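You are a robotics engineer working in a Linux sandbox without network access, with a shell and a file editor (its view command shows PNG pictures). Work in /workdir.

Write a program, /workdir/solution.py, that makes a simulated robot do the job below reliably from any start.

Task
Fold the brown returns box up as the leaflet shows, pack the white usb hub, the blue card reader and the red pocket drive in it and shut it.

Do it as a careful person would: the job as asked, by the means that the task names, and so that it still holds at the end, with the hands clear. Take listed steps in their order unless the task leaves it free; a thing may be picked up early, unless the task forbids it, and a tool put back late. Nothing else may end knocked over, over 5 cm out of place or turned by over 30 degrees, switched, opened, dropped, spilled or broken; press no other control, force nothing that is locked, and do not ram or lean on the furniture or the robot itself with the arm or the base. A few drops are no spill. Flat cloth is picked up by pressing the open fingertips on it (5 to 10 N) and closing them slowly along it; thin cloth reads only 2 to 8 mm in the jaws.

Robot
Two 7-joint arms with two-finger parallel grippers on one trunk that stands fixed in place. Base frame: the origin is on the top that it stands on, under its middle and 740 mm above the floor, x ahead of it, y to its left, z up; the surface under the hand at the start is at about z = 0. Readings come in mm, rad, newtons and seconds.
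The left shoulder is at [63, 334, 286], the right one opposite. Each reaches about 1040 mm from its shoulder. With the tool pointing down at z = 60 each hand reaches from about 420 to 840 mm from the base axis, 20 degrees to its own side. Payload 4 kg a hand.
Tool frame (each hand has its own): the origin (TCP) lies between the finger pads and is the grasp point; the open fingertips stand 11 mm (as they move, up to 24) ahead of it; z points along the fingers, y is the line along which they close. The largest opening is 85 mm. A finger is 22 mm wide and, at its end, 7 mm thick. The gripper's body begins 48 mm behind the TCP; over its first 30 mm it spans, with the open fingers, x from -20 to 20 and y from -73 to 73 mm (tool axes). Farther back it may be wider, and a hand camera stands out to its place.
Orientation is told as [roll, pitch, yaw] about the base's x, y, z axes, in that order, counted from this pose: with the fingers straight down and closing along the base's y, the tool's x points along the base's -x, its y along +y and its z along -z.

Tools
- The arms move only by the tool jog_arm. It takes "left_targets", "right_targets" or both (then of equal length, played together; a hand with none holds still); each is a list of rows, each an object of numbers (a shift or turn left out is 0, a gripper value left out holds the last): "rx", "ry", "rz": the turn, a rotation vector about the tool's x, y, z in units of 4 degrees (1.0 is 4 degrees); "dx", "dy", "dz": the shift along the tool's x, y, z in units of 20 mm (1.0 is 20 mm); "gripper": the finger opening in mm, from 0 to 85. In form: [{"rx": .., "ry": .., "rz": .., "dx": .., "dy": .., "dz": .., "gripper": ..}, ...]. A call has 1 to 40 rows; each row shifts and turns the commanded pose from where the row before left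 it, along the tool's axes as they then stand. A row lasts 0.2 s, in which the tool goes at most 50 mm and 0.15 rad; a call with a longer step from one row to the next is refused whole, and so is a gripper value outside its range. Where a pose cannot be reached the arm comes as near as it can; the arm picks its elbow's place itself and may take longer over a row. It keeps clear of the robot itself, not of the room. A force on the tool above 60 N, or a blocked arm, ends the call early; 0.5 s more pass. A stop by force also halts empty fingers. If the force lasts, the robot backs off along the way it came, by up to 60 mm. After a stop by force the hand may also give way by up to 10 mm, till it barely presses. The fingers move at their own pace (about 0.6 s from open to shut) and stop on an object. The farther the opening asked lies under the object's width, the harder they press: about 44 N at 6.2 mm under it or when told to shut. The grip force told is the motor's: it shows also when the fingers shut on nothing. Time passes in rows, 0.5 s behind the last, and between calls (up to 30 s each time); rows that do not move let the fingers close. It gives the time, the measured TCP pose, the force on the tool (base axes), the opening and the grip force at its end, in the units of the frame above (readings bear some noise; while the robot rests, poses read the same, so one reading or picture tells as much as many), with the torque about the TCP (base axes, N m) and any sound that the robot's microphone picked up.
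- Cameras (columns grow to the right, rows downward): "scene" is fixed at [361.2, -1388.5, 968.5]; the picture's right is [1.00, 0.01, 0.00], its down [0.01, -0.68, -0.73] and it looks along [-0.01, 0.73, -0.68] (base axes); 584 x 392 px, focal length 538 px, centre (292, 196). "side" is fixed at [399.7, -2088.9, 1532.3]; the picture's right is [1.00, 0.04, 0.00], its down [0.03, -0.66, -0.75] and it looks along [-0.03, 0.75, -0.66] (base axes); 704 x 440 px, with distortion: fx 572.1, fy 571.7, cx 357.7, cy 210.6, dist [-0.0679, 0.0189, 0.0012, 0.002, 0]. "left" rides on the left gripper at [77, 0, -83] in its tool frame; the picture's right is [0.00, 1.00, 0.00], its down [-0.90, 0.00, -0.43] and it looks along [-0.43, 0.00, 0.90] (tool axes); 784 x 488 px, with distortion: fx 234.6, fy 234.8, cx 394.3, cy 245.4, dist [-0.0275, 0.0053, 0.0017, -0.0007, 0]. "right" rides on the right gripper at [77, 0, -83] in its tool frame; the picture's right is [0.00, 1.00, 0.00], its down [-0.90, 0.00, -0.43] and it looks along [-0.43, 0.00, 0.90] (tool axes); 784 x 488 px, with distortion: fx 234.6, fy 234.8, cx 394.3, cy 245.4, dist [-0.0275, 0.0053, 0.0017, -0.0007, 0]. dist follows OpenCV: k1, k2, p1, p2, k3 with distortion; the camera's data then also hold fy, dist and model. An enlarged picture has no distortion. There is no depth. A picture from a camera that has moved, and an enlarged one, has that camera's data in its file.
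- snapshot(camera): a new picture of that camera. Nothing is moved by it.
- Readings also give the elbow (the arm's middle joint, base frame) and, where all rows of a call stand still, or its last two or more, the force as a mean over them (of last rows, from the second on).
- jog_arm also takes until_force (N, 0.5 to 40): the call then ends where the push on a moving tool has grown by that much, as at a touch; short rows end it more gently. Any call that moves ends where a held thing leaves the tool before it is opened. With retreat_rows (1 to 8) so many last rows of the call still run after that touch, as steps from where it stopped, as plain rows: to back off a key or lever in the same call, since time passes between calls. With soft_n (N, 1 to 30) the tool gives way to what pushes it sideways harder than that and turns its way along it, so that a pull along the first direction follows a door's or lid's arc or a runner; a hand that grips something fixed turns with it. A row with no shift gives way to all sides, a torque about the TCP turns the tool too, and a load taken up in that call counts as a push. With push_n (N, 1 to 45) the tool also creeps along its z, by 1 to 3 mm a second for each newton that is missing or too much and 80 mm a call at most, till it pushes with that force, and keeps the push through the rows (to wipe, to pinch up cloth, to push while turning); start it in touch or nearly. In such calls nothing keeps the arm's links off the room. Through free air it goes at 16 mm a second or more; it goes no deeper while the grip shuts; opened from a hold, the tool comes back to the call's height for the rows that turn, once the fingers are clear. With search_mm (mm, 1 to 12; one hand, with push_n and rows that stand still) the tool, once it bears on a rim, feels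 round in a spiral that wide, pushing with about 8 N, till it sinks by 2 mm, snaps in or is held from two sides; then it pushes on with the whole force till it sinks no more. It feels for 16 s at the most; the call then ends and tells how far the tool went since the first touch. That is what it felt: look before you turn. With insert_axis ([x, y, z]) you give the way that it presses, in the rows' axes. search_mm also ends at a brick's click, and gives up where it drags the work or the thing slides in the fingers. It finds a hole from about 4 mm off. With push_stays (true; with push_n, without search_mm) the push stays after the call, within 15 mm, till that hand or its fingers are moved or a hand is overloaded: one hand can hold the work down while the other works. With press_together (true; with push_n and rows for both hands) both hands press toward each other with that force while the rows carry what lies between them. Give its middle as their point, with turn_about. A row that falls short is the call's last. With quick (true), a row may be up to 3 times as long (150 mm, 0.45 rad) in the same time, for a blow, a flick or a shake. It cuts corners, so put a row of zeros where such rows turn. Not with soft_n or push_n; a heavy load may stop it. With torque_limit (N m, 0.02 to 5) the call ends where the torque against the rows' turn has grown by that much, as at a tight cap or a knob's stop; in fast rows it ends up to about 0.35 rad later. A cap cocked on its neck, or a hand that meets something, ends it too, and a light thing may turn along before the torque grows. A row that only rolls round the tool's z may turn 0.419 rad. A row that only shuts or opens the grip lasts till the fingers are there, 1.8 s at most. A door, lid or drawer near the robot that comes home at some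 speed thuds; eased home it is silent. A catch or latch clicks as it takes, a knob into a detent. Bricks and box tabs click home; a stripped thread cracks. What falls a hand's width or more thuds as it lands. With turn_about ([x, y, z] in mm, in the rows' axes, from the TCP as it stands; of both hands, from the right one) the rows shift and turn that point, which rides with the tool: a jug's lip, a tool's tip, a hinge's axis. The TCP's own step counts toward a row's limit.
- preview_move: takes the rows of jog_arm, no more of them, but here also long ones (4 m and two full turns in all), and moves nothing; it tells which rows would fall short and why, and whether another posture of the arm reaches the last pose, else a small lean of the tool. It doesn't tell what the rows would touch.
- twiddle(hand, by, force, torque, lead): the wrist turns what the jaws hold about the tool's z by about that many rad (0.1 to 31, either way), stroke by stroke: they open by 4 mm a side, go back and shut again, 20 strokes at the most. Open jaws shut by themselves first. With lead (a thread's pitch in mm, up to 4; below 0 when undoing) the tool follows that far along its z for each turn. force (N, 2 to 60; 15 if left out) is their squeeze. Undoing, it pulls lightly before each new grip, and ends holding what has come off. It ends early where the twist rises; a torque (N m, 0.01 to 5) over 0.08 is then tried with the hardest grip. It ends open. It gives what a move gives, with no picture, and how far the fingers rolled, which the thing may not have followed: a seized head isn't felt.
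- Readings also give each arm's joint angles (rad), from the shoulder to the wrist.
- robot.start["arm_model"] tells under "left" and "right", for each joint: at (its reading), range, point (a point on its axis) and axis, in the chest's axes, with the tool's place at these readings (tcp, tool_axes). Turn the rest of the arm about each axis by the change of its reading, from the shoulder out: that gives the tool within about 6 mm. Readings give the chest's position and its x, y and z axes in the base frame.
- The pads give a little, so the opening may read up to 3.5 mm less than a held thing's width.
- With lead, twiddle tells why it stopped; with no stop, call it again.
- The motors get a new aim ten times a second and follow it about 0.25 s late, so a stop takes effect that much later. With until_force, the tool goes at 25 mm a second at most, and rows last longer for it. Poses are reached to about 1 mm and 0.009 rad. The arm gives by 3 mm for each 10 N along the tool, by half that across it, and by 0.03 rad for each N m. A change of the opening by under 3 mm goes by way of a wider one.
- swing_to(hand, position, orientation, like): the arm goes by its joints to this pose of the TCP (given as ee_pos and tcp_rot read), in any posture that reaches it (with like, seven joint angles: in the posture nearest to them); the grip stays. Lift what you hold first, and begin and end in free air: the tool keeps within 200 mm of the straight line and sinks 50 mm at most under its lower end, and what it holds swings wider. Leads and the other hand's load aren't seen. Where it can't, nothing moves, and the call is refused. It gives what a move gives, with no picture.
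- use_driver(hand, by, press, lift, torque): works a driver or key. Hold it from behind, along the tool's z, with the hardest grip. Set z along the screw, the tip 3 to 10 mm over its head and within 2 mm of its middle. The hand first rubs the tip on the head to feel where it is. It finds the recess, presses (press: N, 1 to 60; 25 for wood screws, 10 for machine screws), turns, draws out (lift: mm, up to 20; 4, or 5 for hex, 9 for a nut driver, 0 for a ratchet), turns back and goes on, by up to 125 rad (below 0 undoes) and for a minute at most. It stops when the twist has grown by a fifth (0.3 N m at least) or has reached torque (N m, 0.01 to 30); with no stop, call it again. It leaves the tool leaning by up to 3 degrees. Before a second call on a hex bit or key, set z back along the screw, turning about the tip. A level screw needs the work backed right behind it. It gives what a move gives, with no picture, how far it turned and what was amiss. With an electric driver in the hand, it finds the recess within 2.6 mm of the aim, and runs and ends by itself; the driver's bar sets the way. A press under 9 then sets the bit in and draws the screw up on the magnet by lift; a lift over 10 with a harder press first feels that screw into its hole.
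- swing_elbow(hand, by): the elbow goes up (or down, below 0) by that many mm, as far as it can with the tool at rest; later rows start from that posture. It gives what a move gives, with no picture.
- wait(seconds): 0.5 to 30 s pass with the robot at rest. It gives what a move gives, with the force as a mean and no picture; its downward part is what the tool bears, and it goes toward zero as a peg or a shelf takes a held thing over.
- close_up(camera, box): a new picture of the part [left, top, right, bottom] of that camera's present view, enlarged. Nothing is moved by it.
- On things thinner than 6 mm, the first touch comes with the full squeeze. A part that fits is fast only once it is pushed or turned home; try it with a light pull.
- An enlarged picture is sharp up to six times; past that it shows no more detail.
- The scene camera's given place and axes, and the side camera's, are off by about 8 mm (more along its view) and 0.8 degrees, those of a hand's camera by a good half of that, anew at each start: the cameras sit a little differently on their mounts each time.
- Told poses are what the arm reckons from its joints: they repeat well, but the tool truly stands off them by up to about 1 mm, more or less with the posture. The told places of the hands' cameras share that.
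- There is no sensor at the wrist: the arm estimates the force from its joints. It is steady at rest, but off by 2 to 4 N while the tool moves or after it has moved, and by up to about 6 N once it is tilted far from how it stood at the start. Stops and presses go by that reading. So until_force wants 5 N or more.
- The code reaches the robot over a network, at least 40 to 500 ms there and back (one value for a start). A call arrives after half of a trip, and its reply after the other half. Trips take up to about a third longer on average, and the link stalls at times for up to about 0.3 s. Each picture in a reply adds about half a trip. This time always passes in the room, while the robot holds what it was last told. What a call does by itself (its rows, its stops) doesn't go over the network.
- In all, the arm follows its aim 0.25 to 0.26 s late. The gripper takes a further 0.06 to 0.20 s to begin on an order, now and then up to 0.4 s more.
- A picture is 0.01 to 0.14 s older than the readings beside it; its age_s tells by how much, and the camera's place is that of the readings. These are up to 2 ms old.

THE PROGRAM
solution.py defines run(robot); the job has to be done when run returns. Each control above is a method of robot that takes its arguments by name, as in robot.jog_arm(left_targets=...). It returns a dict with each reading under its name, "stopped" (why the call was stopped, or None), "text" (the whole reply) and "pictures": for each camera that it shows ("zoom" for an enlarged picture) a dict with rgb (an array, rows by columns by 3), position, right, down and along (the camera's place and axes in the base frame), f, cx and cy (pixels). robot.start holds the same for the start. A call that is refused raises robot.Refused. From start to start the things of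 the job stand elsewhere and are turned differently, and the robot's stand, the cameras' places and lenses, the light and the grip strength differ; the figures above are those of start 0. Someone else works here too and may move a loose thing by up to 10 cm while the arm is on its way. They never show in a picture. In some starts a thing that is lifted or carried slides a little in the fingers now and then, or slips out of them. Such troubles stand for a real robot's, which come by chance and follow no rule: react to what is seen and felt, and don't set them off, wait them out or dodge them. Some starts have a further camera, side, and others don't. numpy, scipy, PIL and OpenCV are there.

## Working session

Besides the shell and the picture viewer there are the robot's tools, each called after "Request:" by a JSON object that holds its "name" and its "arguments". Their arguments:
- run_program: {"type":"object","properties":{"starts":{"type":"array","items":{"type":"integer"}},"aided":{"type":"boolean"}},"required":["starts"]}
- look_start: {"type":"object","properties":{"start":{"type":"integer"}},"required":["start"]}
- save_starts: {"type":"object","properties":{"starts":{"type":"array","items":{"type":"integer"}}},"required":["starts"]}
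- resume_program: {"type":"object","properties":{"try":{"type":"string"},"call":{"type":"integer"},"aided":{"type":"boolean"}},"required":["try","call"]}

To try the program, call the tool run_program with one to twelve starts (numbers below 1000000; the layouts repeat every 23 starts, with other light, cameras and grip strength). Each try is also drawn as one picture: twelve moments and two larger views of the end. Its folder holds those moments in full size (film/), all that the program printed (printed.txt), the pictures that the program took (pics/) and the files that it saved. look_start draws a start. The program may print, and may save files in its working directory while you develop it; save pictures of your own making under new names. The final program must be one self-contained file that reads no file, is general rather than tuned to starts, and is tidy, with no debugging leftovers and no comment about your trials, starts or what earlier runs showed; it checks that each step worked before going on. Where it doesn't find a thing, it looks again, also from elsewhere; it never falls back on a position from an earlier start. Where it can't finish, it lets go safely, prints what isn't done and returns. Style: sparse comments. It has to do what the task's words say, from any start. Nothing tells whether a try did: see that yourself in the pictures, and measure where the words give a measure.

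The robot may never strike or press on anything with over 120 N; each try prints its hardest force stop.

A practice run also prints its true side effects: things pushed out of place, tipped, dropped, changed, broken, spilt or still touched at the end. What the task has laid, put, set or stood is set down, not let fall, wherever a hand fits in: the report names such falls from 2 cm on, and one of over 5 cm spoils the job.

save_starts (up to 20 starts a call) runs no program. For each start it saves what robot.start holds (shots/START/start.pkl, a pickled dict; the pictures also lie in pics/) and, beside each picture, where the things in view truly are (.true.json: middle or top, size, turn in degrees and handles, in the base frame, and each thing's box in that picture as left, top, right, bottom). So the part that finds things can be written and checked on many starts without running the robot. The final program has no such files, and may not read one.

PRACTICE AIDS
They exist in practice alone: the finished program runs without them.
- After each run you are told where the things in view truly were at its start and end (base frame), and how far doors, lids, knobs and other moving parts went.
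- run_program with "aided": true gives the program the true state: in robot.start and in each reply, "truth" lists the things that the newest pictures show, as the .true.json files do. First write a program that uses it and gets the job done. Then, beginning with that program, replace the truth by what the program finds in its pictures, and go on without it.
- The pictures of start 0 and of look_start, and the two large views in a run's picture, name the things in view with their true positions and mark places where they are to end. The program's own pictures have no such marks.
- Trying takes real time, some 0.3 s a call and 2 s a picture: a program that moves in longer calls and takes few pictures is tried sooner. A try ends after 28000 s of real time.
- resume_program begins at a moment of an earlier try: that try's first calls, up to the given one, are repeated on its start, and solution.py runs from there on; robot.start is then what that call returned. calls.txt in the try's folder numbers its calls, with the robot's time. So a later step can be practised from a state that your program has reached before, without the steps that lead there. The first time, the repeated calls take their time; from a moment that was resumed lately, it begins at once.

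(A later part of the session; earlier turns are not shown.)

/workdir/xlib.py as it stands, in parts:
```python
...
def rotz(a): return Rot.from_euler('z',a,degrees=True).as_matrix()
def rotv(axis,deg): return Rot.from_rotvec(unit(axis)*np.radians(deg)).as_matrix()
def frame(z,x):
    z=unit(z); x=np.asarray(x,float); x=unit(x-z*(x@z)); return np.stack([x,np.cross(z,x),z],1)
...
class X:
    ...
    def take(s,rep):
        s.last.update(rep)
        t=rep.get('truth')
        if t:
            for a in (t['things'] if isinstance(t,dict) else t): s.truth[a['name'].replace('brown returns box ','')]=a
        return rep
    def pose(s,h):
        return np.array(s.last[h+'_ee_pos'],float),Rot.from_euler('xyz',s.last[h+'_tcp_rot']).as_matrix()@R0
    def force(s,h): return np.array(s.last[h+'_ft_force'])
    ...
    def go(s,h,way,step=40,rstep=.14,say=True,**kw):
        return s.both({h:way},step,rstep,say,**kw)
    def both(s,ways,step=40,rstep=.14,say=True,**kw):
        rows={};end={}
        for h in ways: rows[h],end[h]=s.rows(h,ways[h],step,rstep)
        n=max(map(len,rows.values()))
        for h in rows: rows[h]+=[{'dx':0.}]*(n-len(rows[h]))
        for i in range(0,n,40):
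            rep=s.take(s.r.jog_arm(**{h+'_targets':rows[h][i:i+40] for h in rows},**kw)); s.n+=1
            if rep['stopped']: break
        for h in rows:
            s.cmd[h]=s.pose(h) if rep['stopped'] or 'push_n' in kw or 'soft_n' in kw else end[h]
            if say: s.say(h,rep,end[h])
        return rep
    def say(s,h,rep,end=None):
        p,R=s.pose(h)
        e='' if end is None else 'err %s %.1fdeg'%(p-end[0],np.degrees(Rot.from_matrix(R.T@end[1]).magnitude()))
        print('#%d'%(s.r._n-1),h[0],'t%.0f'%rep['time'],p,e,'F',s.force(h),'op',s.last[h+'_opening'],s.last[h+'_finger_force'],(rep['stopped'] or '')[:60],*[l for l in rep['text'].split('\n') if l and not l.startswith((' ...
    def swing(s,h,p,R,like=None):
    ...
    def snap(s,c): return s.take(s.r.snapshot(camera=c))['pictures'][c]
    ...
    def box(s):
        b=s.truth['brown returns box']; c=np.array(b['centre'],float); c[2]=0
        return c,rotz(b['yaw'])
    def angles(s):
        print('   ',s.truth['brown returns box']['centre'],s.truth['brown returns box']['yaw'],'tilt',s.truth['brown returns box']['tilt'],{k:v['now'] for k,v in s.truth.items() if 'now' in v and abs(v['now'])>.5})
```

Request:
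{"name": "resume_program", "arguments": {"try": "runs/007_start22", "call": 1}}

```text
start 22: the program ran to its end; ended at 8 s after 2 calls; force stops 0; side effects: none; picture: runs/008_start22/film.png
truly, at the start (base frame, mm): brown returns box middle [245.0, -306.0, 2.0], turned 44.0 degrees; white usb hub middle [475.0, -635.0, 9.0], turned 104.0 degrees; brown returns box inside top [244.0, -305.0, 3.0], turned 44.0 degrees; blue card reader middle [448.0, -490.0, 9.0], turned -36.0 degrees; red pocket drive middle [559.0, -428.0, 8.0], turned -60.0 degrees; box leaflet middle [420.0, -53.0, 133.0], turned -55.0 degrees; brown returns box inner wall middle [361.0, -427.0, 2.0], turned to -0.0 degrees (shut 90.0, open 0.0); brown returns box wall top middle [340.0, -405.0, 2.0], turned to -0.0 degrees (shut 90.0, open 0.0); brown returns box front wall middle [320.0, -384.0, 2.0], turned to -0.0 degrees (shut 90.0, open 0.0); brown returns box left front ear middle [231.0, -469.0, 2.0], turned to -0.0 degrees (shut 90.0, open 0.0); brown returns box right front ear middle [408.0, -298.0, 2.0], turned to -0.0 degrees (shut 90.0, open 0.0); brown returns box right side middle [333.0, -220.0, 2.0], turned to 0.0 degrees (shut 90.0, open 0.0)
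truly, at the end (base frame, mm): brown returns box middle [245.0, -306.0, 2.0], turned 44.0 degrees; white usb hub middle [475.0, -635.0, 9.0], turned 104.0 degrees; brown returns box inside top [244.0, -305.0, 3.0], turned 44.0 degrees; blue card reader middle [448.0, -490.0, 9.0], turned -36.0 degrees; red pocket drive middle [559.0, -428.0, 8.0], turned -60.0 degrees; brown returns box right front ear middle [408.0, -298.0, 2.0], turned to -0.0 degrees (shut 90.0, open 0.0); box leaflet middle [420.0, -53.0, 133.0], turned -55.0 degrees; brown returns box back wall middle [170.0, -228.0, 2.0], turned to -0.0 degrees (shut 90.0, open 0.0); brown returns box right side middle [333.0, -220.0, 2.0], turned to 0.0 degrees (shut 90.0, open 0.0); brown returns box left back ear middle [81.0, -314.0, 2.0], turned to 0.0 degrees (shut 90.0, open 0.0); brown returns box left side middle [156.0, -391.0, 2.0], turned to 0.0 degrees (shut 90.0, open 0.0); brown returns box lid middle [98.0, -154.0, 2.0], turned to 0.0 degrees (shut 90.0, open 0.0); brown returns box front wall middle [320.0, -384.0, 2.0], turned to -0.0 degrees (shut 90.0, open 0.0); brown returns box wall top middle [340.0, -405.0, 2.0], turned to -0.0 degrees (shut 90.0, open 0.0); brown returns box right back ear middle [259.0, -143.0, 2.0], turned to 0.0 degrees (shut 90.0, open 0.0); brown returns box inner wall middle [361.0, -427.0, 2.0], turned to -0.0 degrees (shut 90.0, open 0.0)
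truly, parts that move: brown returns box inner wall turns from 90 (shut) to 0 (open) degrees: -0 at the start, -0 to -0 on the way, -0 at the end; brown returns box wall top turns from 90 (shut) to 0 (open) degrees: -0 at the start, -0 to -0 on the way, -0 at the end; brown returns box front wall turns from 90 (shut) to 0 (open) degrees: -0 at the start, -0 to -0 on the way, -0 at the end; brown returns box left front ear turns from 90 (shut) to 0 (open) degrees: -0 at the start, -0 to -0 on the way, -0 at the end; brown returns box right front ear turns from 90 (shut) to 0 (open) degrees: -0 at the start, -0 to -0 on the way, -0 at the end; brown returns box right side turns from 90 (shut) to 0 (open) degrees: 0 at the start, 0 to 0 on the way, 0 at the end; brown returns box right back ear turns from 90 (shut) to 0 (open) degrees: 0 at the start, 0 to 0 on the way, 0 at the end; brown returns box back wall turns from 90 (shut) to 0 (open) degrees: -0 at the start, -0 to -0 on the way, -0 at the end
left hand would fall short: row 16, 17, 18, 19, 20, 21, 22, 23 (row 16: the arm would meet the other arm; short by 6.0 mm and 0.0 rad; no clear posture reaches the last pose from here; it does with the tool turned by [-0.314, 0.332, -0.262] rad about the base axes) {'stopped': None, 'left hand would fall short': 'row 16, 17, 18, 19, 20, 21, 22, 23 (row 16: the arm would meet the other arm; short by 6.0 mm and 0.0 rad; no clear posture reaches the last pose from here; it does with the tool turned by [-0.314, 0.332, -0.262] rad about the base axes)', 'pictures': {}}
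#2 l t8 [ 181.5 -291.5  280. ] err [  1.3   5.  241.1] 0.3deg F [ 1.  -0.2 -0.9] op 0.0 31.1 
ft_joint angles: [1.321, 0.565, -0.379, 1.353, 0.705, 0.986, 2.011]
left_elbow: [121.0, 115.0, 641.9]
left hand out of reach, approached as far as the arm can: row 16 (row 16: the arm would meet the other arm; short by 6.0 mm and 0.0 rad)
right_ee_pos: [437.4, -259.9, 274.0]
right_tcp_rot: [-0.003, -0.002, 0.763]
right_ft_force: [-1.0, -0.6, -0.4]
right_ft_torque: [0.06, -0.09, -0.03]
right_opening: 0.0
right_finger_force: 33.2
right_joint angles: [0.295, 0.213, 0.138, 1.73, -0.03, 1.199, -2.527]
right_elbow: [146.9, -308.8, 696.8]
left joints allow a turn about the tool's z of: [1.222, -0.698]
chest position: [-0.0, 0.2, 286.0]
chest axes: [[1.0, 0.0, 0.0], [0.0, 1.0, 0.0], [0.0, 0.0, 1.0]]
```

```bash
cd /workdir; python3 - <<'E'
s=open('xlib.py').read()
s=s.replace("not l.startswith(('left','right','time','chest','stopped'))","not l.startswith(('left_','right_','left joints','right joints','time','chest','stopped'))")
s=s.replace("            if rep['stopped']: break\n","            short='out of reach' in rep['text']\n            if rep['stopped'] or short: break\n").replace("if rep['stopped'] or 'push_n'","if rep['stopped'] or short or 'push_n'")
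s=s.replace("            if say: s.say(h,rep,end[h])\n","            if say or short: s.say(h,rep,end[h])\n        if short: raise SystemExit('short')\n")
open('xlib.py','w').write(s)
E
cat > e1.py <<'E'
def run(robot):
    x=X(robot); c,B=x.box()
    W=lambda *v:c+B@np.array(v,float)
    D=lambda *v:B@np.array(v,float)
    f,h='left','right'
    RR=frame(-Z,D(-1,0,0))
    RL=frame(D(0,.4,-.92),D(-1,0,0))
    tipR=lambda X_,z,Y=50:W(X_+11,Y,z+23.6)
    hold=W(0,-60,3)-RL[:,2]*23.6+Z*2.8
    x.go(f,[(np.array([400,-50,380.]),RR,0),(tipR(160,250),RR,0)])
    x.go(h,[(hold+Z*200,RL,0),(hold+Z*10,RL,0)])
    x.go(h,[(hold-Z*6,RL,0)])
    x.go(f,[(tipR(160,60),RR,0),(tipR(160,5),RR,0)])
    x.go(f,[(tipR(160,-5),RR,0)],step=1,until_force=5)
    z0=x.pose(f)[0][2]-23.6; print('z0',z0)
    x.go(f,[(tipR(160,z0+.8),RR,0),(tipR(153,z0+.8),RR,0)],step=2)
    x.go(f,[(tipR(148,z0+.8),RR,0)],step=1)
    x.snap(f);x.angles()
    r=51.5
    for rng in (range(1,11),range(12,46,3)):
        x.go(f,[(tipR(96.5+r*np.cos(np.radians(a)),z0+.8+r*np.sin(np.radians(a))*.9),RR,0,1) for a in rng])
        x.snap(f);x.angles()
    x.go(f,[(tipR(160,33),RR,0)],step=5)
    x.snap(f);x.angles()
E
cat xlib.py e1.py > solution.py
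```

```text
(no output)
```

Request:
{"name": "run_program", "arguments": {"starts": [22], "aided": true}}

```text
start 22: the program ran to its end; ended at 25 s after 14 calls; force stops 0; side effects: ret box is still touched; picture: runs/009_start22/film.png
truly, at the start (base frame, mm): brown returns box middle [245.0, -306.0, 2.0], turned 44.0 degrees; white usb hub middle [475.0, -635.0, 9.0], turned 104.0 degrees; brown returns box inside top [244.0, -305.0, 3.0], turned 44.0 degrees; blue card reader middle [448.0, -490.0, 9.0], turned -36.0 degrees; red pocket drive middle [559.0, -428.0, 8.0], turned -60.0 degrees; box leaflet middle [420.0, -53.0, 133.0], turned -55.0 degrees; brown returns box inner wall middle [361.0, -427.0, 2.0], turned to -0.0 degrees (shut 90.0, open 0.0); brown returns box wall top middle [340.0, -405.0, 2.0], turned to -0.0 degrees (shut 90.0, open 0.0); brown returns box front wall middle [320.0, -384.0, 2.0], turned to -0.0 degrees (shut 90.0, open 0.0); brown returns box left front ear middle [231.0, -469.0, 2.0], turned to -0.0 degrees (shut 90.0, open 0.0); brown returns box right front ear middle [408.0, -298.0, 2.0], turned to -0.0 degrees (shut 90.0, open 0.0); brown returns box right side middle [333.0, -220.0, 2.0], turned to 0.0 degrees (shut 90.0, open 0.0)
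truly, at the end (base frame, mm): brown returns box middle [244.0, -306.0, 2.0], turned 44.0 degrees; white usb hub middle [475.0, -635.0, 9.0], turned 104.0 degrees; brown returns box inside top [243.0, -305.0, 3.0], turned 44.0 degrees; blue card reader middle [448.0, -490.0, 9.0], turned -36.0 degrees; red pocket drive middle [559.0, -428.0, 8.0], turned -60.0 degrees; brown returns box front wall middle [320.0, -384.0, 2.0], turned to 0.0 degrees (shut 90.0, open 0.0); brown returns box wall top middle [340.0, -406.0, 2.0], turned to -0.0 degrees (shut 90.0, open 0.0); brown returns box right side middle [333.0, -221.0, 2.0], turned to 1.0 degrees (shut 90.0, open 0.0); brown returns box right back ear middle [258.0, -144.0, 2.0], turned to 0.0 degrees (shut 90.0, open 0.0); brown returns box inner wall middle [361.0, -427.0, 2.0], turned to -0.0 degrees (shut 90.0, open 0.0); box leaflet middle [420.0, -53.0, 133.0], turned -55.0 degrees; brown returns box left front ear middle [231.0, -469.0, 2.0], turned to 0.0 degrees (shut 90.0, open 0.0); brown returns box right front ear middle [407.0, -298.0, 2.0], turned to 0.0 degrees (shut 90.0, open 0.0); brown returns box left side middle [156.0, -392.0, 2.0], turned to 0.0 degrees (shut 90.0, open 0.0); brown returns box back wall middle [169.0, -229.0, 2.0], turned to 0.0 degrees (shut 90.0, open 0.0); brown returns box right lid wing middle [176.0, -74.0, 2.0], turned to 0.0 degrees (shut 90.0, open 0.0)
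truly, parts that move: brown returns box inner wall turns from 90 (shut) to 0 (open) degrees: -0 at the start, -0 to -0 on the way, -0 at the end; brown returns box wall top turns from 90 (shut) to 0 (open) degrees: -0 at the start, -0 to -0 on the way, -0 at the end; brown returns box front wall turns from 90 (shut) to 0 (open) degrees: -0 at the start, -0 to -0 on the way, 0 at the end; brown returns box left front ear turns from 90 (shut) to 0 (open) degrees: -0 at the start, -0 to -0 on the way, 0 at the end; brown returns box right front ear turns from 90 (shut) to 0 (open) degrees: -0 at the start, -0 to -0 on the way, 0 at the end; brown returns box right side turns from 90 (shut) to 0 (open) degrees: 0 at the start, 0 to 1 on the way, 1 at the end; brown returns box right back ear turns from 90 (shut) to 0 (open) degrees: 0 at the start, 0 to 0 on the way, 0 at the end; brown returns box right lid wing turns from 90 (shut) to 0 (open) degrees: 0 at the start, 0 to 0 on the way, 0 at the end
#1 l t3 [ 332.6 -151.8  274.1] err [-0.7 -0.6  0.5] 0.3deg F [-2.1  0.2  0.5] op 0.0 33.1 
#2 r t6 [ 293.  -356.7   37. ] err [-0.2 -0.8 -0.4] 0.3deg F [-1.5  1.6  1. ] op 0.0 33.2 
#3 r t7 [ 292.7 -356.6   25.1] err [-0.5 -0.7  3.7] 0.2deg F [-0.9  0.3 13.3] op 0.0 33.4 
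#4 l t9 [ 333.5 -152.1   29.3] err [ 0.2 -0.9  0.7] 0.3deg F [-0.8 -1.  -1.5] op 0.0 33.1 
#5 l t12 [ 333.2 -151.3   23.9] err [-0.1 -0.1  5.3] 0.3deg F [-0.7  0.  -0.7] op 0.0 33.0 stopped in row 9 (left hand): the force on the tool changed 
z0 0.29999999999999716
#6 l t14 [ 328.2 -156.5   25. ] err [-0.  -0.4  0.3] 0.3deg F [-0.2 -1.  -2.3] op 0.0 32.8 
#7 l t16 [ 325.2 -159.    24.5] err [ 0.6  0.6 -0.2] 0.3deg F [0.3 2.  0.4] op 0.0 33.5 
    [244.0, -306.0, 2.0] 44.0 tilt 0 {}
#9 l t19 [ 324.3 -160.2   32.7] err [ 0.2 -0.1 -0. ] 0.3deg F [ 0.2  0.6 -3. ] op 0.0 33.1 
    [244.0, -306.0, 2.0] 44.0 tilt 0 {'right side': 1.0}
#11 l t22 [ 314.5 -170.5   57.6] err [ 0.7 -0.4  0.1] 0.3deg F [-0.5  1.  -0.5] op 0.0 33.3 
    [244.0, -306.0, 2.0] 44.0 tilt 0 {'right side': 1.0}
#13 l t24 [ 333.2 -151.    56.5] err [-0.1  0.2 -0.1] 0.3deg F [ 1.  -1.7 -3.6] op 0.0 32.6 
    [244.0, -306.0, 2.0] 44.0 tilt 0 {'right side': 1.0}
```

```bash
cd /workdir; cat > e1.py <<'E'
def run(robot):
    x=X(robot); c,B=x.box()
    W=lambda *v:c+B@np.array(v,float)
    D=lambda *v:B@np.array(v,float)
    f,h='left','right'
    RR=frame(-Z,D(-1,0,0))
    RL=frame(D(.15,.4,-.92),D(-1,0,0))
    tipR=lambda X_,z,Y=-50:W(X_+11,Y,z+23.6)
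    hold=W(-30,-50,3)-RL[:,2]*23.6+Z*4
    x.go(f,[(np.array([400,-50,380.]),RR,0),(tipR(160,250),RR,0)])
    x.go(h,[(hold+Z*200,RL,0),(hold+Z*10,RL,0)])
    x.go(h,[(hold-Z*11,RL,0)])
    x.go(f,[(tipR(160,60),RR,0),(tipR(160,3),RR,0)])
    x.go(f,[(tipR(160,-5),RR,0)],step=1,until_force=5)
    z0=x.pose(f)[0][2]-23.6; print('z0',z0)
    x.go(f,[(tipR(160,z0+.8),RR,0),(tipR(153,z0+.8),RR,0)],step=2)
    for X_ in (149,148,147,146): x.go(f,[(tipR(X_,z0+.8),RR,0)],step=1)
    x.snap(f);x.angles()
    r=49.5
    for rng in ((.5,1,1.5,2),(3,4,5),range(6,11),range(12,46,3)):
        x.go(f,[(tipR(96.5+r*np.cos(np.radians(a)),z0+.8+r*np.sin(np.radians(a))),RR,0,1) for a in rng])
        x.snap(f);x.angles()
    x.go(f,[(tipR(160,33),RR,0)],step=5)
    x.snap(f);x.angles()
E
cat xlib.py e1.py > solution.py
```

```text
(no output)
```

Request:
{"name": "run_program", "arguments": {"starts": [22], "aided": true}}

```text
start 22: the program ran to its end; ended at 31 s after 21 calls; force stops 0; side effects: ret box is still touched; picture: runs/010_start22/film.png
truly, at the start (base frame, mm): brown returns box middle [245.0, -306.0, 2.0], turned 44.0 degrees; white usb hub middle [475.0, -635.0, 9.0], turned 104.0 degrees; brown returns box inside top [244.0, -305.0, 3.0], turned 44.0 degrees; blue card reader middle [448.0, -490.0, 9.0], turned -36.0 degrees; red pocket drive middle [559.0, -428.0, 8.0], turned -60.0 degrees; box leaflet middle [420.0, -53.0, 133.0], turned -55.0 degrees; brown returns box inner wall middle [361.0, -427.0, 2.0], turned to -0.0 degrees (shut 90.0, open 0.0); brown returns box wall top middle [340.0, -405.0, 2.0], turned to -0.0 degrees (shut 90.0, open 0.0); brown returns box front wall middle [320.0, -384.0, 2.0], turned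 to -0.0 degrees (shut 90.0, open 0.0); brown returns box left front ear middle [231.0, -469.0, 2.0], turned to -0.0 degrees (shut 90.0, open 0.0); brown returns box right front ear middle [408.0, -298.0, 2.0], turned to -0.0 degrees (shut 90.0, open 0.0); brown returns box right side middle [333.0, -220.0, 2.0], turned to 0.0 degrees (shut 90.0, open 0.0)
truly, at the end (base frame, mm): brown returns box middle [243.0, -307.0, 2.0], turned 44.0 degrees; white usb hub middle [475.0, -635.0, 9.0], turned 104.0 degrees; brown returns box inside top [242.0, -305.0, 3.0], turned 44.0 degrees; blue card reader middle [448.0, -490.0, 9.0], turned -36.0 degrees; red pocket drive middle [559.0, -428.0, 8.0], turned -60.0 degrees; brown returns box front wall middle [319.0, -384.0, 2.0], turned to 0.1 degrees (shut 90.0, open 0.0); brown returns box wall top middle [339.0, -406.0, 2.0], turned to -0.0 degrees (shut 90.0, open 0.0); brown returns box right side middle [332.0, -221.0, 2.0], turned to 0.0 degrees (shut 90.0, open 0.0); brown returns box right front ear middle [407.0, -298.0, 2.0], turned to 0.0 degrees (shut 90.0, open 0.0); brown returns box left front ear middle [230.0, -469.0, 2.0], turned to 0.0 degrees (shut 90.0, open 0.0); brown returns box left side middle [155.0, -392.0, 2.0], turned to 0.6 degrees (shut 90.0, open 0.0); brown returns box inner wall middle [360.0, -427.0, 2.0], turned to -0.0 degrees (shut 90.0, open 0.0); box leaflet middle [420.0, -53.0, 133.0], turned -55.0 degrees; brown returns box back wall middle [168.0, -229.0, 2.0], turned to 0.0 degrees (shut 90.0, open 0.0); brown returns box right back ear middle [257.0, -144.0, 2.0], turned to 0.0 degrees (shut 90.0, open 0.0); brown returns box left back ear middle [80.0, -315.0, 2.0], turned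 to 0.0 degrees (shut 90.0, open 0.0)
truly, parts that move: brown returns box inner wall turns from 90 (shut) to 0 (open) degrees: -0 at the start, -0 to -0 on the way, -0 at the end; brown returns box wall top turns from 90 (shut) to 0 (open) degrees: -0 at the start, -0 to -0 on the way, -0 at the end; brown returns box front wall turns from 90 (shut) to 0 (open) degrees: -0 at the start, -0 to 0.1 on the way, 0.1 at the end; brown returns box left front ear turns from 90 (shut) to 0 (open) degrees: -0 at the start, -0 to -0 on the way, 0 at the end; brown returns box right front ear turns from 90 (shut) to 0 (open) degrees: -0 at the start, -0 to -0 on the way, 0 at the end; brown returns box right side turns from 90 (shut) to 0 (open) degrees: 0 at the start, 0 to 5.5 on the way, 0 at the end; brown returns box right back ear turns from 90 (shut) to 0 (open) degrees: 0 at the start, 0 to 0 on the way, 0 at the end; brown returns box back wall turns from 90 (shut) to 0 (open) degrees: -0 at the start, -0 to -0 on the way, 0 at the end
#1 l t3 [ 401.9 -223.4  273.3] err [-0.8 -0.2 -0.3] 0.1deg F [-2.  0. -2.] op 0.0 33.1 
#2 r t7 [ 261.6 -371.9   38. ] err [-0.5  0.  -0.4] 0.2deg F [-0.6  0.5 -0.6] op 0.0 33.5 
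#3 r t8 [ 262.1 -371.9   26. ] err [-0.   0.   8.6] 0.5deg F [-0.8  0.8 27.2] op 0.0 33.0 
#4 l t10 [ 403.2 -224.2   27.8] err [ 0.5 -1.   1.2] 0.1deg F [-2.5  1.6 -0.4] op 0.0 33.1 
#5 l t12 [ 402.9 -223.1   24. ] err [0.2 0.1 5.4] 0.0deg F [-0.9 -0.4 -0.9] op 0.0 32.5 stopped in row 7 (left hand): the force on the tool changed 
z0 0.3999999999999986
#6 l t14 [ 397.1 -228.4   23.9] err [-0.6 -0.4 -0.9] 0.1deg F [-0.3 -0.2 -1.7] op 0.0 33.1 
#7 l t16 [ 395.2 -230.8   24.5] err [ 0.4  0.  -0.3] 0.2deg F [-0.3  1.6  0.1] op 0.0 30.8 
#8 l t16 [ 395.3 -231.    24.5] err [ 1.2  0.5 -0.3] 0.2deg F [0.1 1.8 0.3] op 0.0 31.5 
#9 l t17 [ 395.1 -231.2   24.5] err [ 1.7  1.  -0.3] 0.3deg F [ 0.9  2.3 -0.2] op 0.0 31.2 
#10 l t18 [ 394.8 -231.3   24.5] err [ 2.1  1.6 -0.3] 0.3deg F [ 2.9  2.6 -1.8] op 0.0 30.6 
    [244.0, -306.0, 2.0] 44.0 tilt 0 {}
#12 l t20 [ 394.2 -231.7   25.1] err [ 1.6  1.2 -1.4] 0.3deg F [ 0.9  1.8 -3.4] op 0.0 31.3 
    [244.0, -307.0, 2.0] 44.0 tilt 0 {}
#14 l t22 [ 393.6 -231.6   27.7] err [ 1.1  1.4 -1.4] 0.3deg F [ 1.3  0.9 -2. ] op 0.0 31.2 
    [243.0, -307.0, 2.0] 44.0 tilt 0 {'right side': 3.5}
#16 l t24 [ 393.2 -231.9   31.3] err [ 1.1  1.5 -2.1] 0.4deg F [ 1.2  3.6 -4.7] op 0.0 30.6 
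    [243.0, -307.0, 2.0] 44.0 tilt 0 {'right side': 5.5}
#18 l t28 [ 381.8 -243.5   60.2] err [-0.4 -0.5  0.4] 0.1deg F [-1.5  1.  -2.3] op 0.0 33.2 
    [243.0, -307.0, 2.0] 44.0 tilt 0 {'left side': 0.7}
#20 l t30 [ 402.5 -224.1   56.8] err [-0.2 -0.9  0.2] 0.0deg F [-1.6 -0.5 -0.7] op 0.0 32.7 
    [243.0, -307.0, 2.0] 44.0 tilt 0 {'left side': 0.6}
```

```bash
cd /workdir; cat > e1.py <<'E'
def run(robot):
    x=X(robot); c,B=np.array([245,-306,0.]),rotz(44)
    W=lambda *v:c+B@np.array(v,float)
    D=lambda *v:B@np.array(v,float)
    f,h='left','right'
    RR=frame(-Z,D(-1,0,0))
    tipR=lambda X_,z,Y=-50:W(X_+11,Y,z+23.6)
    z0=.4
    x.cmd[f]=(tipR(153,z0+.8),RR)
    def rep(): print('   ',*[(B.T@(x.pose(k)[0]-c),B.T@x.force(k)) for k in(f,h)])
    rep()
    for X_ in (146,144,142,140): x.go(f,[(tipR(X_,z0+.8),RR,0),(tipR(X_,z0+.8),RR,0,3)],step=1,say=False); rep()
    x.snap(f);x.angles()
    r=43.5
    for rng in ((2,4,6),(8,10,12,14),range(16,31,2),range(33,46,3)):
        x.go(f,[(tipR(96.5-10+53.5*np.cos(np.radians(a)),z0+.8+53.5*np.sin(np.radians(a))),RR,0,1) for a in list(rng)+[rng[-1]]*3],say=False); rep()
        x.snap(f);x.angles()
    x.go(f,[(tipR(160,33),RR,0)],step=5)
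    x.snap(f);x.angles()
E
cat xlib.py e1.py > solution.py
```

```text
(no output)
```

Request:
{"name": "resume_program", "arguments": {"try": "runs/010_start22", "call": 6, "aided": true}}

```text
start 22: the program ran to its end; ended at 36 s after 15 calls; force stops 0; side effects: ret box is still touched; picture: runs/011_start22/film.png
truly, at the start (base frame, mm): brown returns box middle [245.0, -306.0, 2.0], turned 44.0 degrees; white usb hub middle [475.0, -635.0, 9.0], turned 104.0 degrees; brown returns box inside top [244.0, -305.0, 3.0], turned 44.0 degrees; blue card reader middle [448.0, -490.0, 9.0], turned -36.0 degrees; red pocket drive middle [559.0, -428.0, 8.0], turned -60.0 degrees; box leaflet middle [420.0, -53.0, 133.0], turned -55.0 degrees; brown returns box inner wall middle [361.0, -427.0, 2.0], turned to -0.0 degrees (shut 90.0, open 0.0); brown returns box wall top middle [340.0, -405.0, 2.0], turned to -0.0 degrees (shut 90.0, open 0.0); brown returns box front wall middle [320.0, -384.0, 2.0], turned to -0.0 degrees (shut 90.0, open 0.0); brown returns box left front ear middle [231.0, -469.0, 2.0], turned to -0.0 degrees (shut 90.0, open 0.0); brown returns box right front ear middle [408.0, -298.0, 2.0], turned to -0.0 degrees (shut 90.0, open 0.0); brown returns box right side middle [333.0, -220.0, 2.0], turned to 0.0 degrees (shut 90.0, open 0.0)
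truly, at the end (base frame, mm): brown returns box middle [239.0, -310.0, 2.0], turned 44.0 degrees; white usb hub middle [475.0, -635.0, 9.0], turned 104.0 degrees; brown returns box inside top [238.0, -309.0, 3.0], turned 44.0 degrees; blue card reader middle [448.0, -490.0, 9.0], turned -36.0 degrees; red pocket drive middle [559.0, -428.0, 8.0], turned -60.0 degrees; brown returns box front wall middle [314.0, -388.0, 2.0], turned to 0.0 degrees (shut 90.0, open 0.0); brown returns box wall top middle [335.0, -410.0, 2.0], turned to -0.0 degrees (shut 90.0, open 0.0); brown returns box right side middle [328.0, -225.0, 2.0], turned to 0.1 degrees (shut 90.0, open 0.0); brown returns box right front ear middle [403.0, -303.0, 2.0], turned to 0.0 degrees (shut 90.0, open 0.0); brown returns box left front ear middle [225.0, -473.0, 2.0], turned to 0.0 degrees (shut 90.0, open 0.0); brown returns box inner wall middle [355.0, -431.0, 2.0], turned to -0.0 degrees (shut 90.0, open 0.0); brown returns box left side middle [150.0, -395.0, 2.0], turned to 0.6 degrees (shut 90.0, open 0.0); box leaflet middle [420.0, -53.0, 133.0], turned -55.0 degrees; brown returns box back wall middle [165.0, -232.0, 2.0], turned to 0.0 degrees (shut 90.0, open 0.0); brown returns box right back ear middle [254.0, -147.0, 2.0], turned to -0.0 degrees (shut 90.0, open 0.0); brown returns box left back ear middle [76.0, -317.0, 2.0], turned to 0.0 degrees (shut 90.0, open 0.0)
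truly, parts that move: brown returns box inner wall turns from 90 (shut) to 0 (open) degrees: -0 at the start, -0 to -0 on the way, -0 at the end; brown returns box wall top turns from 90 (shut) to 0 (open) degrees: -0 at the start, -0 to -0 on the way, -0 at the end; brown returns box front wall turns from 90 (shut) to 0 (open) degrees: -0 at the start, -0 to -0 on the way, 0 at the end; brown returns box left front ear turns from 90 (shut) to 0 (open) degrees: -0 at the start, -0 to -0 on the way, 0 at the end; brown returns box right front ear turns from 90 (shut) to 0 (open) degrees: -0 at the start, -0 to -0 on the way, 0 at the end; brown returns box right side turns from 90 (shut) to 0 (open) degrees: 0 at the start, 0 to 7.6 on the way, 0.1 at the end; brown returns box right back ear turns from 90 (shut) to 0 (open) degrees: 0 at the start, 0 to 0 on the way, -0 at the end; brown returns box back wall turns from 90 (shut) to 0 (open) degrees: -0 at the start, -0 to 0.1 on the way, 0 at the end
    (array([163.3, -49.8,  24.2]), array([-0.4,  0.1, -1.7])) (array([-33.3, -59.4,  27. ]), array([-1.1,  0.1,  4.7]))
    (array([159.2, -50.6,  24.7]), array([ 2.1,  0.5, -0.3])) (array([-33.9, -59.4,  27. ]), array([-3. , -0.3,  4.3]))
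    (array([157.5, -50.7,  24.8]), array([ 3.9, -0.6, -0.3])) (array([-33.8, -59.4,  27. ]), array([-2.9, -0.1,  4.3]))
    (array([156.4, -50.7,  25.1]), array([ 3.5,  0.1, -0.9])) (array([-33.9, -59.3,  27. ]), array([-3. ,  0.3,  4.1]))
    (array([153.4, -50.6,  24.7]), array([ 2.3, -0.5, -0.4])) (array([-33.8, -59.3,  27. ]), array([-2.8, -0. ,  4.6]))
    [240.0, -310.0, 2.0] 43.0 tilt 0 {}
    (array([153.1, -49.8,  28.8]), array([ 2.5,  1.1, -3.4])) (array([-34. , -59.3,  26.8]), array([-2.8, -0. ,  4.2]))
    [239.0, -310.0, 2.0] 44.0 tilt 0 {'right side': 4.2}
    (array([151.8, -49.8,  35.7]), array([ 2.7,  1.3, -4.2])) (array([-34.3, -59.4,  27.2]), array([-3.2, -0.4,  5.4]))
    [239.0, -310.0, 2.0] 44.0 tilt 1 {'right side': 7.6, 'left side': 0.6}
    (array([143.7, -49.8,  51.6]), array([-0.7,  0.9, -3. ])) (array([-33.7, -59.6,  26.8]), array([-2.7, -0.6,  4.3]))
    [239.0, -310.0, 2.0] 44.0 tilt 0 {'left side': 0.6}
    (array([135.1, -50.3,  62.7]), array([-0.1,  0.9, -2.4])) (array([-33.6, -59.6,  26.8]), array([-2.3, -0.3,  3.7]))
    [239.0, -310.0, 2.0] 44.0 tilt 0 {'left side': 0.6}
#14 l t36 [ 402.5 -222.9   55.8] err [-0.2  0.3 -0.8] 0.0deg F [-1.4 -1.9  0.2] op 0.0 32.9 
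    [239.0, -310.0, 2.0] 44.0 tilt 0 {'left side': 0.6}
```

```bash
cd /workdir; cat > e1.py <<'E'
def run(robot):
    x=X(robot); c,B=np.array([245,-306,0.]),rotz(44)
    W=lambda *v:c+B@np.array(v,float)
    D=lambda *v:B@np.array(v,float)
    f,h='left','right'
    RR=frame(-Z,D(-1,0,0))
    tipR=lambda X_,z,Y=-50:W(X_+11,Y,z+23.6)
    z0=.4
    x.cmd[f]=(tipR(153,z0+.8),RR)
    def rep(): print('   ',*[str(B.T@(x.pose(k)[0]-c))+str(B.T@x.force(k)) for k in(f,h)])
    x.go(h,[(*x.cmd[h],0,8)],push_n=25,push_stays=True)
    rep()
    for X_ in (146,143): x.go(f,[(tipR(X_,z0+.8),RR,0),(tipR(X_,z0+.8),RR,0,3)],step=1,say=False); rep()
    x.snap(f);x.angles()
    for rng in ((2,4,6),(8,10,12,14),range(16,31,2),range(33,46,3)):
        x.go(f,[(tipR(96.5-7+53.5*np.cos(np.radians(a)),z0+.8+53.5*np.sin(np.radians(a))),RR,0,1) for a in list(rng)+[rng[-1]]*3],say=False); rep()
        x.snap(f);x.angles()
    x.go(f,[(tipR(160,33),RR,0)],step=5)
    x.snap(f);x.angles()
E
cat xlib.py e1.py > solution.py
```

```text
(no output)
```

Request:
{"name": "resume_program", "arguments": {"try": "runs/010_start22", "call": 6, "aided": true}}

```text
start 22: the program ran to its end; ended at 35 s after 14 calls; force stops 0; side effects: ret box is still touched; picture: runs/012_start22/film.png
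truly, at the start (base frame, mm): brown returns box middle [245.0, -306.0, 2.0], turned 44.0 degrees; white usb hub middle [475.0, -635.0, 9.0], turned 104.0 degrees; brown returns box inside top [244.0, -305.0, 3.0], turned 44.0 degrees; blue card reader middle [448.0, -490.0, 9.0], turned -36.0 degrees; red pocket drive middle [559.0, -428.0, 8.0], turned -60.0 degrees; box leaflet middle [420.0, -53.0, 133.0], turned -55.0 degrees; brown returns box inner wall middle [361.0, -427.0, 2.0], turned to -0.0 degrees (shut 90.0, open 0.0); brown returns box wall top middle [340.0, -405.0, 2.0], turned to -0.0 degrees (shut 90.0, open 0.0); brown returns box front wall middle [320.0, -384.0, 2.0], turned to -0.0 degrees (shut 90.0, open 0.0); brown returns box left front ear middle [231.0, -469.0, 2.0], turned to -0.0 degrees (shut 90.0, open 0.0); brown returns box right front ear middle [408.0, -298.0, 2.0], turned to -0.0 degrees (shut 90.0, open 0.0); brown returns box right side middle [333.0, -220.0, 2.0], turned to 0.0 degrees (shut 90.0, open 0.0)
truly, at the end (base frame, mm): brown returns box middle [244.0, -306.0, 2.0], turned 44.0 degrees; white usb hub middle [475.0, -635.0, 9.0], turned 104.0 degrees; brown returns box inside top [243.0, -304.0, 3.0], turned 44.0 degrees; blue card reader middle [448.0, -490.0, 9.0], turned -36.0 degrees; red pocket drive middle [559.0, -428.0, 8.0], turned -60.0 degrees; brown returns box front wall middle [319.0, -383.0, 2.0], turned to 0.0 degrees (shut 90.0, open 0.0); brown returns box right side middle [333.0, -220.0, 2.0], turned to 0.1 degrees (shut 90.0, open 0.0); brown returns box wall top middle [340.0, -405.0, 2.0], turned to -0.0 degrees (shut 90.0, open 0.0); brown returns box right front ear middle [407.0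, -297.0, 2.0], turned to 0.0 degrees (shut 90.0, open 0.0); brown returns box left front ear middle [230.0, -468.0, 2.0], turned to 0.0 degrees (shut 90.0, open 0.0); brown returns box left side middle [155.0, -391.0, 2.0], turned to 0.0 degrees (shut 90.0, open 0.0); brown returns box inner wall middle [360.0, -426.0, 2.0], turned to -0.0 degrees (shut 90.0, open 0.0); box leaflet middle [420.0, -53.0, 133.0], turned -55.0 degrees; brown returns box back wall middle [169.0, -228.0, 2.0], turned to 0.0 degrees (shut 90.0, open 0.0); brown returns box right back ear middle [258.0, -143.0, 2.0], turned to 0.0 degrees (shut 90.0, open 0.0); brown returns box left back ear middle [81.0, -314.0, 2.0], turned to 0.0 degrees (shut 90.0, open 0.0)
truly, parts that move: brown returns box inner wall turns from 90 (shut) to 0 (open) degrees: -0 at the start, -0 to -0 on the way, -0 at the end; brown returns box wall top turns from 90 (shut) to 0 (open) degrees: -0 at the start, -0 to -0 on the way, -0 at the end; brown returns box front wall turns from 90 (shut) to 0 (open) degrees: -0 at the start, -0 to -0 on the way, 0 at the end; brown returns box left front ear turns from 90 (shut) to 0 (open) degrees: -0 at the start, -0 to -0 on the way, 0 at the end; brown returns box right front ear turns from 90 (shut) to 0 (open) degrees: -0 at the start, -0 to -0 on the way, 0 at the end; brown returns box right side turns from 90 (shut) to 0 (open) degrees: 0 at the start, 0 to 11 on the way, 0.1 at the end; brown returns box left side turns from 90 (shut) to 0 (open) degrees: 0 at the start, 0 to 0 on the way, 0 at the end; brown returns box right back ear turns from 90 (shut) to 0 (open) degrees: 0 at the start, 0 to 0 on the way, 0 at the end
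#1 r t16 [ 262.3 -371.9   26. ] err [ 0.  0. -1.] 0.4deg F [ 0.8 -6.  23.2] op 0.0 33.0 
    [163.7 -49.9  24.4][-1.2  0.8 -0.6] [-33.3 -59.4  26. ][-3.6 -4.9 23.2]
    [160.  -50.5  24.7][ 4.2 -1.8 -1.5] [-33.3 -59.4  26. ][-3.4 -5.  23.1]
    [159.9 -50.5  24.7][ 6.8  1.1 -0.9] [-33.4 -59.4  26. ][-3.6 -4.9 22.9]
    [245.0, -306.0, 2.0] 44.0 tilt 0 {}
    [159.4 -50.5  28.7][ 6.7 -0.6 -1.9] [-33.5 -59.3  26. ][-3.8 -5.7 23. ]
    [244.0, -306.0, 2.0] 44.0 tilt 0 {'right side': 4.1}
    [158.4 -50.1  35.1][ 7.3  0.1 -4. ] [-33.5 -59.1  25.9][-5.4 -5.4 25.1]
    [244.0, -306.0, 2.0] 44.0 tilt 0 {'right side': 11.0}
    [146.3 -50.5  51.5][-0.3 -0.3 -0.1] [-33.5 -59.   25.9][-5.7 -5.5 25.5]
    [244.0, -306.0, 2.0] 44.0 tilt 0 {}
    [138.4 -50.3  62.6][-0.1  0.1 -3.8] [-33.4 -58.9  25.9][-5.1 -5.5 24.9]
    [244.0, -306.0, 2.0] 44.0 tilt 0 {}
#13 l t34 [ 402.5 -223.7   56.2] err [-0.2 -0.5 -0.4] 0.1deg F [-0.5  0.1 -0.8] op 0.0 32.9 
    [244.0, -306.0, 2.0] 44.0 tilt 0 {}
```

```bash
cd /workdir; cat >> xlib.py <<'E'
def tipz(w): return 11+np.sqrt(57.5**2-(37-(85.4-w)/2)**2)-44.3
def at(P,R,local): return np.asarray(P,float)-R@np.asarray(local,float)
E
cat > e1.py <<'E'
def run(robot):
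    x=X(robot); c,B=np.array([245,-306,0.]),rotz(44)
    W=lambda *v:c+B@np.array(v,float)
    D=lambda *v:B@np.array(v,float)
    f,h='left','right'
    RR=frame(-Z,D(-1,0,0))
    def rep(): print('   ',*[str(B.T@(x.pose(k)[0]-c))+str(B.T@x.force(k)) for k in(f,h)])
    def look(): x.snap(f);x.angles()
    x.go(h,[(*x.cmd[h],0,8)],push_n=25,push_stays=True)
    g=40; A=[11,23,tipz(g)]; Bf=[11,-23,tipz(g)]
    def P(X_,z,yaw=0,roll=0,tilt=0,loc=A,Y=-27,n=None):
        R=rotv(D(0,1,0),tilt)@rotv(D(1,0,0),roll)@rotz(yaw)@RR
        return (at(W(X_,Y,z),R,loc),R,g)+((n,) if n else ())
    x.go(f,[P(160,8,4),P(160,8,4,n=3),P(160,1.3,4),P(152,1.3,4),P(143,1.3,4)],step=3); rep()
    x.go(f,[P(142.5,9.3,4,8,n=8)]); rep(); look()
    x.go(f,[P(140,9.3,-3,8,n=6)]); rep()
    x.go(f,[P(143,9.3,-8,8,n=4)]); rep(); look()
    x.go(f,[P(140,20,-8,8,20,n=8),P(135,30,0,0,25,n=8)]); rep(); look()
E
cat xlib.py e1.py > solution.py
```

```text
(no output)
```

Request:
{"name": "resume_program", "arguments": {"try": "runs/010_start22", "call": 6, "aided": true}}

```text
start 22: the program ran to its end; ended at 31 s after 9 calls; force stops 0; side effects: ret box is still touched; ret box right side is still touched; picture: runs/013_start22/film.png
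truly, at the start (base frame, mm): brown returns box middle [245.0, -306.0, 2.0], turned 44.0 degrees; white usb hub middle [475.0, -635.0, 9.0], turned 104.0 degrees; brown returns box inside top [244.0, -305.0, 3.0], turned 44.0 degrees; blue card reader middle [448.0, -490.0, 9.0], turned -36.0 degrees; red pocket drive middle [559.0, -428.0, 8.0], turned -60.0 degrees; box leaflet middle [420.0, -53.0, 133.0], turned -55.0 degrees; brown returns box inner wall middle [361.0, -427.0, 2.0], turned to -0.0 degrees (shut 90.0, open 0.0); brown returns box wall top middle [340.0, -405.0, 2.0], turned to -0.0 degrees (shut 90.0, open 0.0); brown returns box front wall middle [320.0, -384.0, 2.0], turned to -0.0 degrees (shut 90.0, open 0.0); brown returns box left front ear middle [231.0, -469.0, 2.0], turned to -0.0 degrees (shut 90.0, open 0.0); brown returns box right front ear middle [408.0, -298.0, 2.0], turned to -0.0 degrees (shut 90.0, open 0.0); brown returns box right side middle [333.0, -220.0, 2.0], turned to 0.0 degrees (shut 90.0, open 0.0)
truly, at the end (base frame, mm): brown returns box middle [244.0, -306.0, 2.0], turned 44.0 degrees; white usb hub middle [475.0, -635.0, 9.0], turned 104.0 degrees; brown returns box inside top [243.0, -305.0, 3.0], turned 44.0 degrees; blue card reader middle [448.0, -490.0, 9.0], turned -36.0 degrees; red pocket drive middle [559.0, -428.0, 8.0], turned -60.0 degrees; brown returns box front wall middle [319.0, -384.0, 2.0], turned to 0.0 degrees (shut 90.0, open 0.0); brown returns box right side middle [329.0, -224.0, 17.0], turned to 36.2 degrees (shut 90.0, open 0.0); brown returns box right front ear middle [403.0, -302.0, 17.0], turned to 0.0 degrees (shut 90.0, open 0.0); brown returns box wall top middle [339.0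, -406.0, 2.0], turned to -0.0 degrees (shut 90.0, open 0.0); brown returns box left front ear middle [229.0, -469.0, 2.0], turned to 0.0 degrees (shut 90.0, open 0.0); brown returns box left side middle [155.0, -391.0, 2.0], turned to 0.0 degrees (shut 90.0, open 0.0); brown returns box inner wall middle [360.0, -427.0, 2.0], turned to -0.0 degrees (shut 90.0, open 0.0); brown returns box right back ear middle [255.0, -147.0, 17.0], turned to 0.0 degrees (shut 90.0, open 0.0); brown returns box back wall middle [169.0, -228.0, 2.0], turned to 0.0 degrees (shut 90.0, open 0.0); box leaflet middle [423.0, -49.0, 133.0], turned -54.0 degrees; brown returns box left back ear middle [81.0, -313.0, 2.0], turned to 0.0 degrees (shut 90.0, open 0.0)
truly, parts that move: brown returns box inner wall turns from 90 (shut) to 0 (open) degrees: -0 at the start, -0 to -0 on the way, -0 at the end; brown returns box wall top turns from 90 (shut) to 0 (open) degrees: -0 at the start, -0 to -0 on the way, -0 at the end; brown returns box front wall turns from 90 (shut) to 0 (open) degrees: -0 at the start, -0 to -0 on the way, 0 at the end; brown returns box left front ear turns from 90 (shut) to 0 (open) degrees: -0 at the start, -0 to -0 on the way, 0 at the end; brown returns box right front ear turns from 90 (shut) to 0 (open) degrees: -0 at the start, -0 to -0 on the way, 0 at the end; brown returns box right side turns from 90 (shut) to 0 (open) degrees: 0 at the start, 0 to 36.2 on the way, 36.2 at the end; brown returns box left side turns from 90 (shut) to 0 (open) degrees: 0 at the start, 0 to 0 on the way, 0 at the end; brown returns box right back ear turns from 90 (shut) to 0 (open) degrees: 0 at the start, 0 to 0 on the way, 0 at the end
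#1 r t16 [ 262.3 -371.9   26. ] err [ 0.  0. -1.] 0.4deg F [ 0.8 -6.  23.2] op 0.0 33.0 
#2 l t20 [ 395.8 -229.6   24. ] err [4.7 3.7 0.3] 0.6deg F [ 2.5  5.1 -1.2] op 40.0 0.5 
    [161.5 -49.8  24. ][ 5.3  1.9 -1.2] [-33.3 -59.4  26. ][-3.3 -5.1 22.7]
#3 l t22 [ 397.  -232.    27.2] err [ 4.3  3.7 -1.2] 0.7deg F [ 4.4  4.6 -1.6] op 39.5 0.1 
    [160.7 -52.4  27.2][ 6.4  0.3 -1.6] [-33.3 -59.3  26. ][-3.9 -5.1 22.8]
    [244.0, -306.0, 2.0] 44.0 tilt 0 {'right side': 6.8}
#5 l t25 [ 397.4 -233.9   25.9] err [ 7.5  6.5 -2.3] 1.1deg F [ 6.7  5.9 -3.5] op 39.5 0.1 
    [159.7 -54.   25.9][ 8.9 -0.4 -3.5] [-33.8 -59.1  26. ][-5.  -4.8 25.1]
#6 l t26 [ 399.6 -233.6   26.9] err [ 8.6  6.7 -1.2] 1.5deg F [ 6.  9. -3.] op 39.5 0.1 
    [161.5 -55.3  26.9][10.6  2.3 -3. ] [-33.9 -58.9  25.9][-5.5 -5.4 25.3]
    [244.0, -306.0, 2.0] 44.0 tilt 0 {'right side': 6.4}
#8 l t31 [ 392.8 -233.6   43.4] err [ 2.   1.1 -2.2] 0.5deg F [ 1.3  2.5 -3.6] op 40.0 0.0 
    [156.6 -50.6  43.4][ 2.7  0.9 -3.6] [-34.1 -58.7  25.9][-6.4 -5.2 25.5]
    [244.0, -306.0, 2.0] 44.0 tilt 0 {'right side': 36.1}
```

```bash
cd /workdir; tail -2 runs/013_start22/calls.txt; cat > e1.py <<'E'
def run(robot):
    x=X(robot); c,B=np.array([244,-306,0.]),rotz(44)
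    W=lambda *v:c+B@np.array(v,float)
    D=lambda *v:B@np.array(v,float)
    f,h='left','right'
    RR=frame(-Z,D(-1,0,0))
    def rep(): print('   ',*[str(B.T@(x.pose(k)[0]-c))+str(B.T@x.force(k)) for k in(f,h)])
    def look(): x.snap(f);x.angles()
    g=40; A=[11,0,tipz(g)]
    def P(X_,z,yaw=0,roll=0,tilt=0,loc=A,Y=-50,n=None):
        R=rotv(D(0,1,0),tilt)@rotv(D(1,0,0),roll)@rotz(yaw)@RR
        return (at(W(X_,Y,z),R,loc),R,g)+((n,) if n else ())
    x.go(f,[P(130,28,0,0,15,n=4),P(122,28,n=6)],say=False); rep(); look()
    x.go(f,[P(122,15,n=3),P(155,15,n=6)],say=False); rep(); look()
    for a,z in((90,15),(110,15)):
      x.go(f,[P(128,25,n=5),P(96.5+3+(35/np.tan(np.radians(a))),35,n=8)],say=False); rep(); look()
      x.go(f,[P(130,25,n=5),P(155,15,n=5)],say=False); rep(); look()
    x.take(robot.wait(seconds=20)); look()
E
cat xlib.py e1.py > solution.py
```

```text
14 30.8 s jog_arm
15 31.0 s snapshot
```

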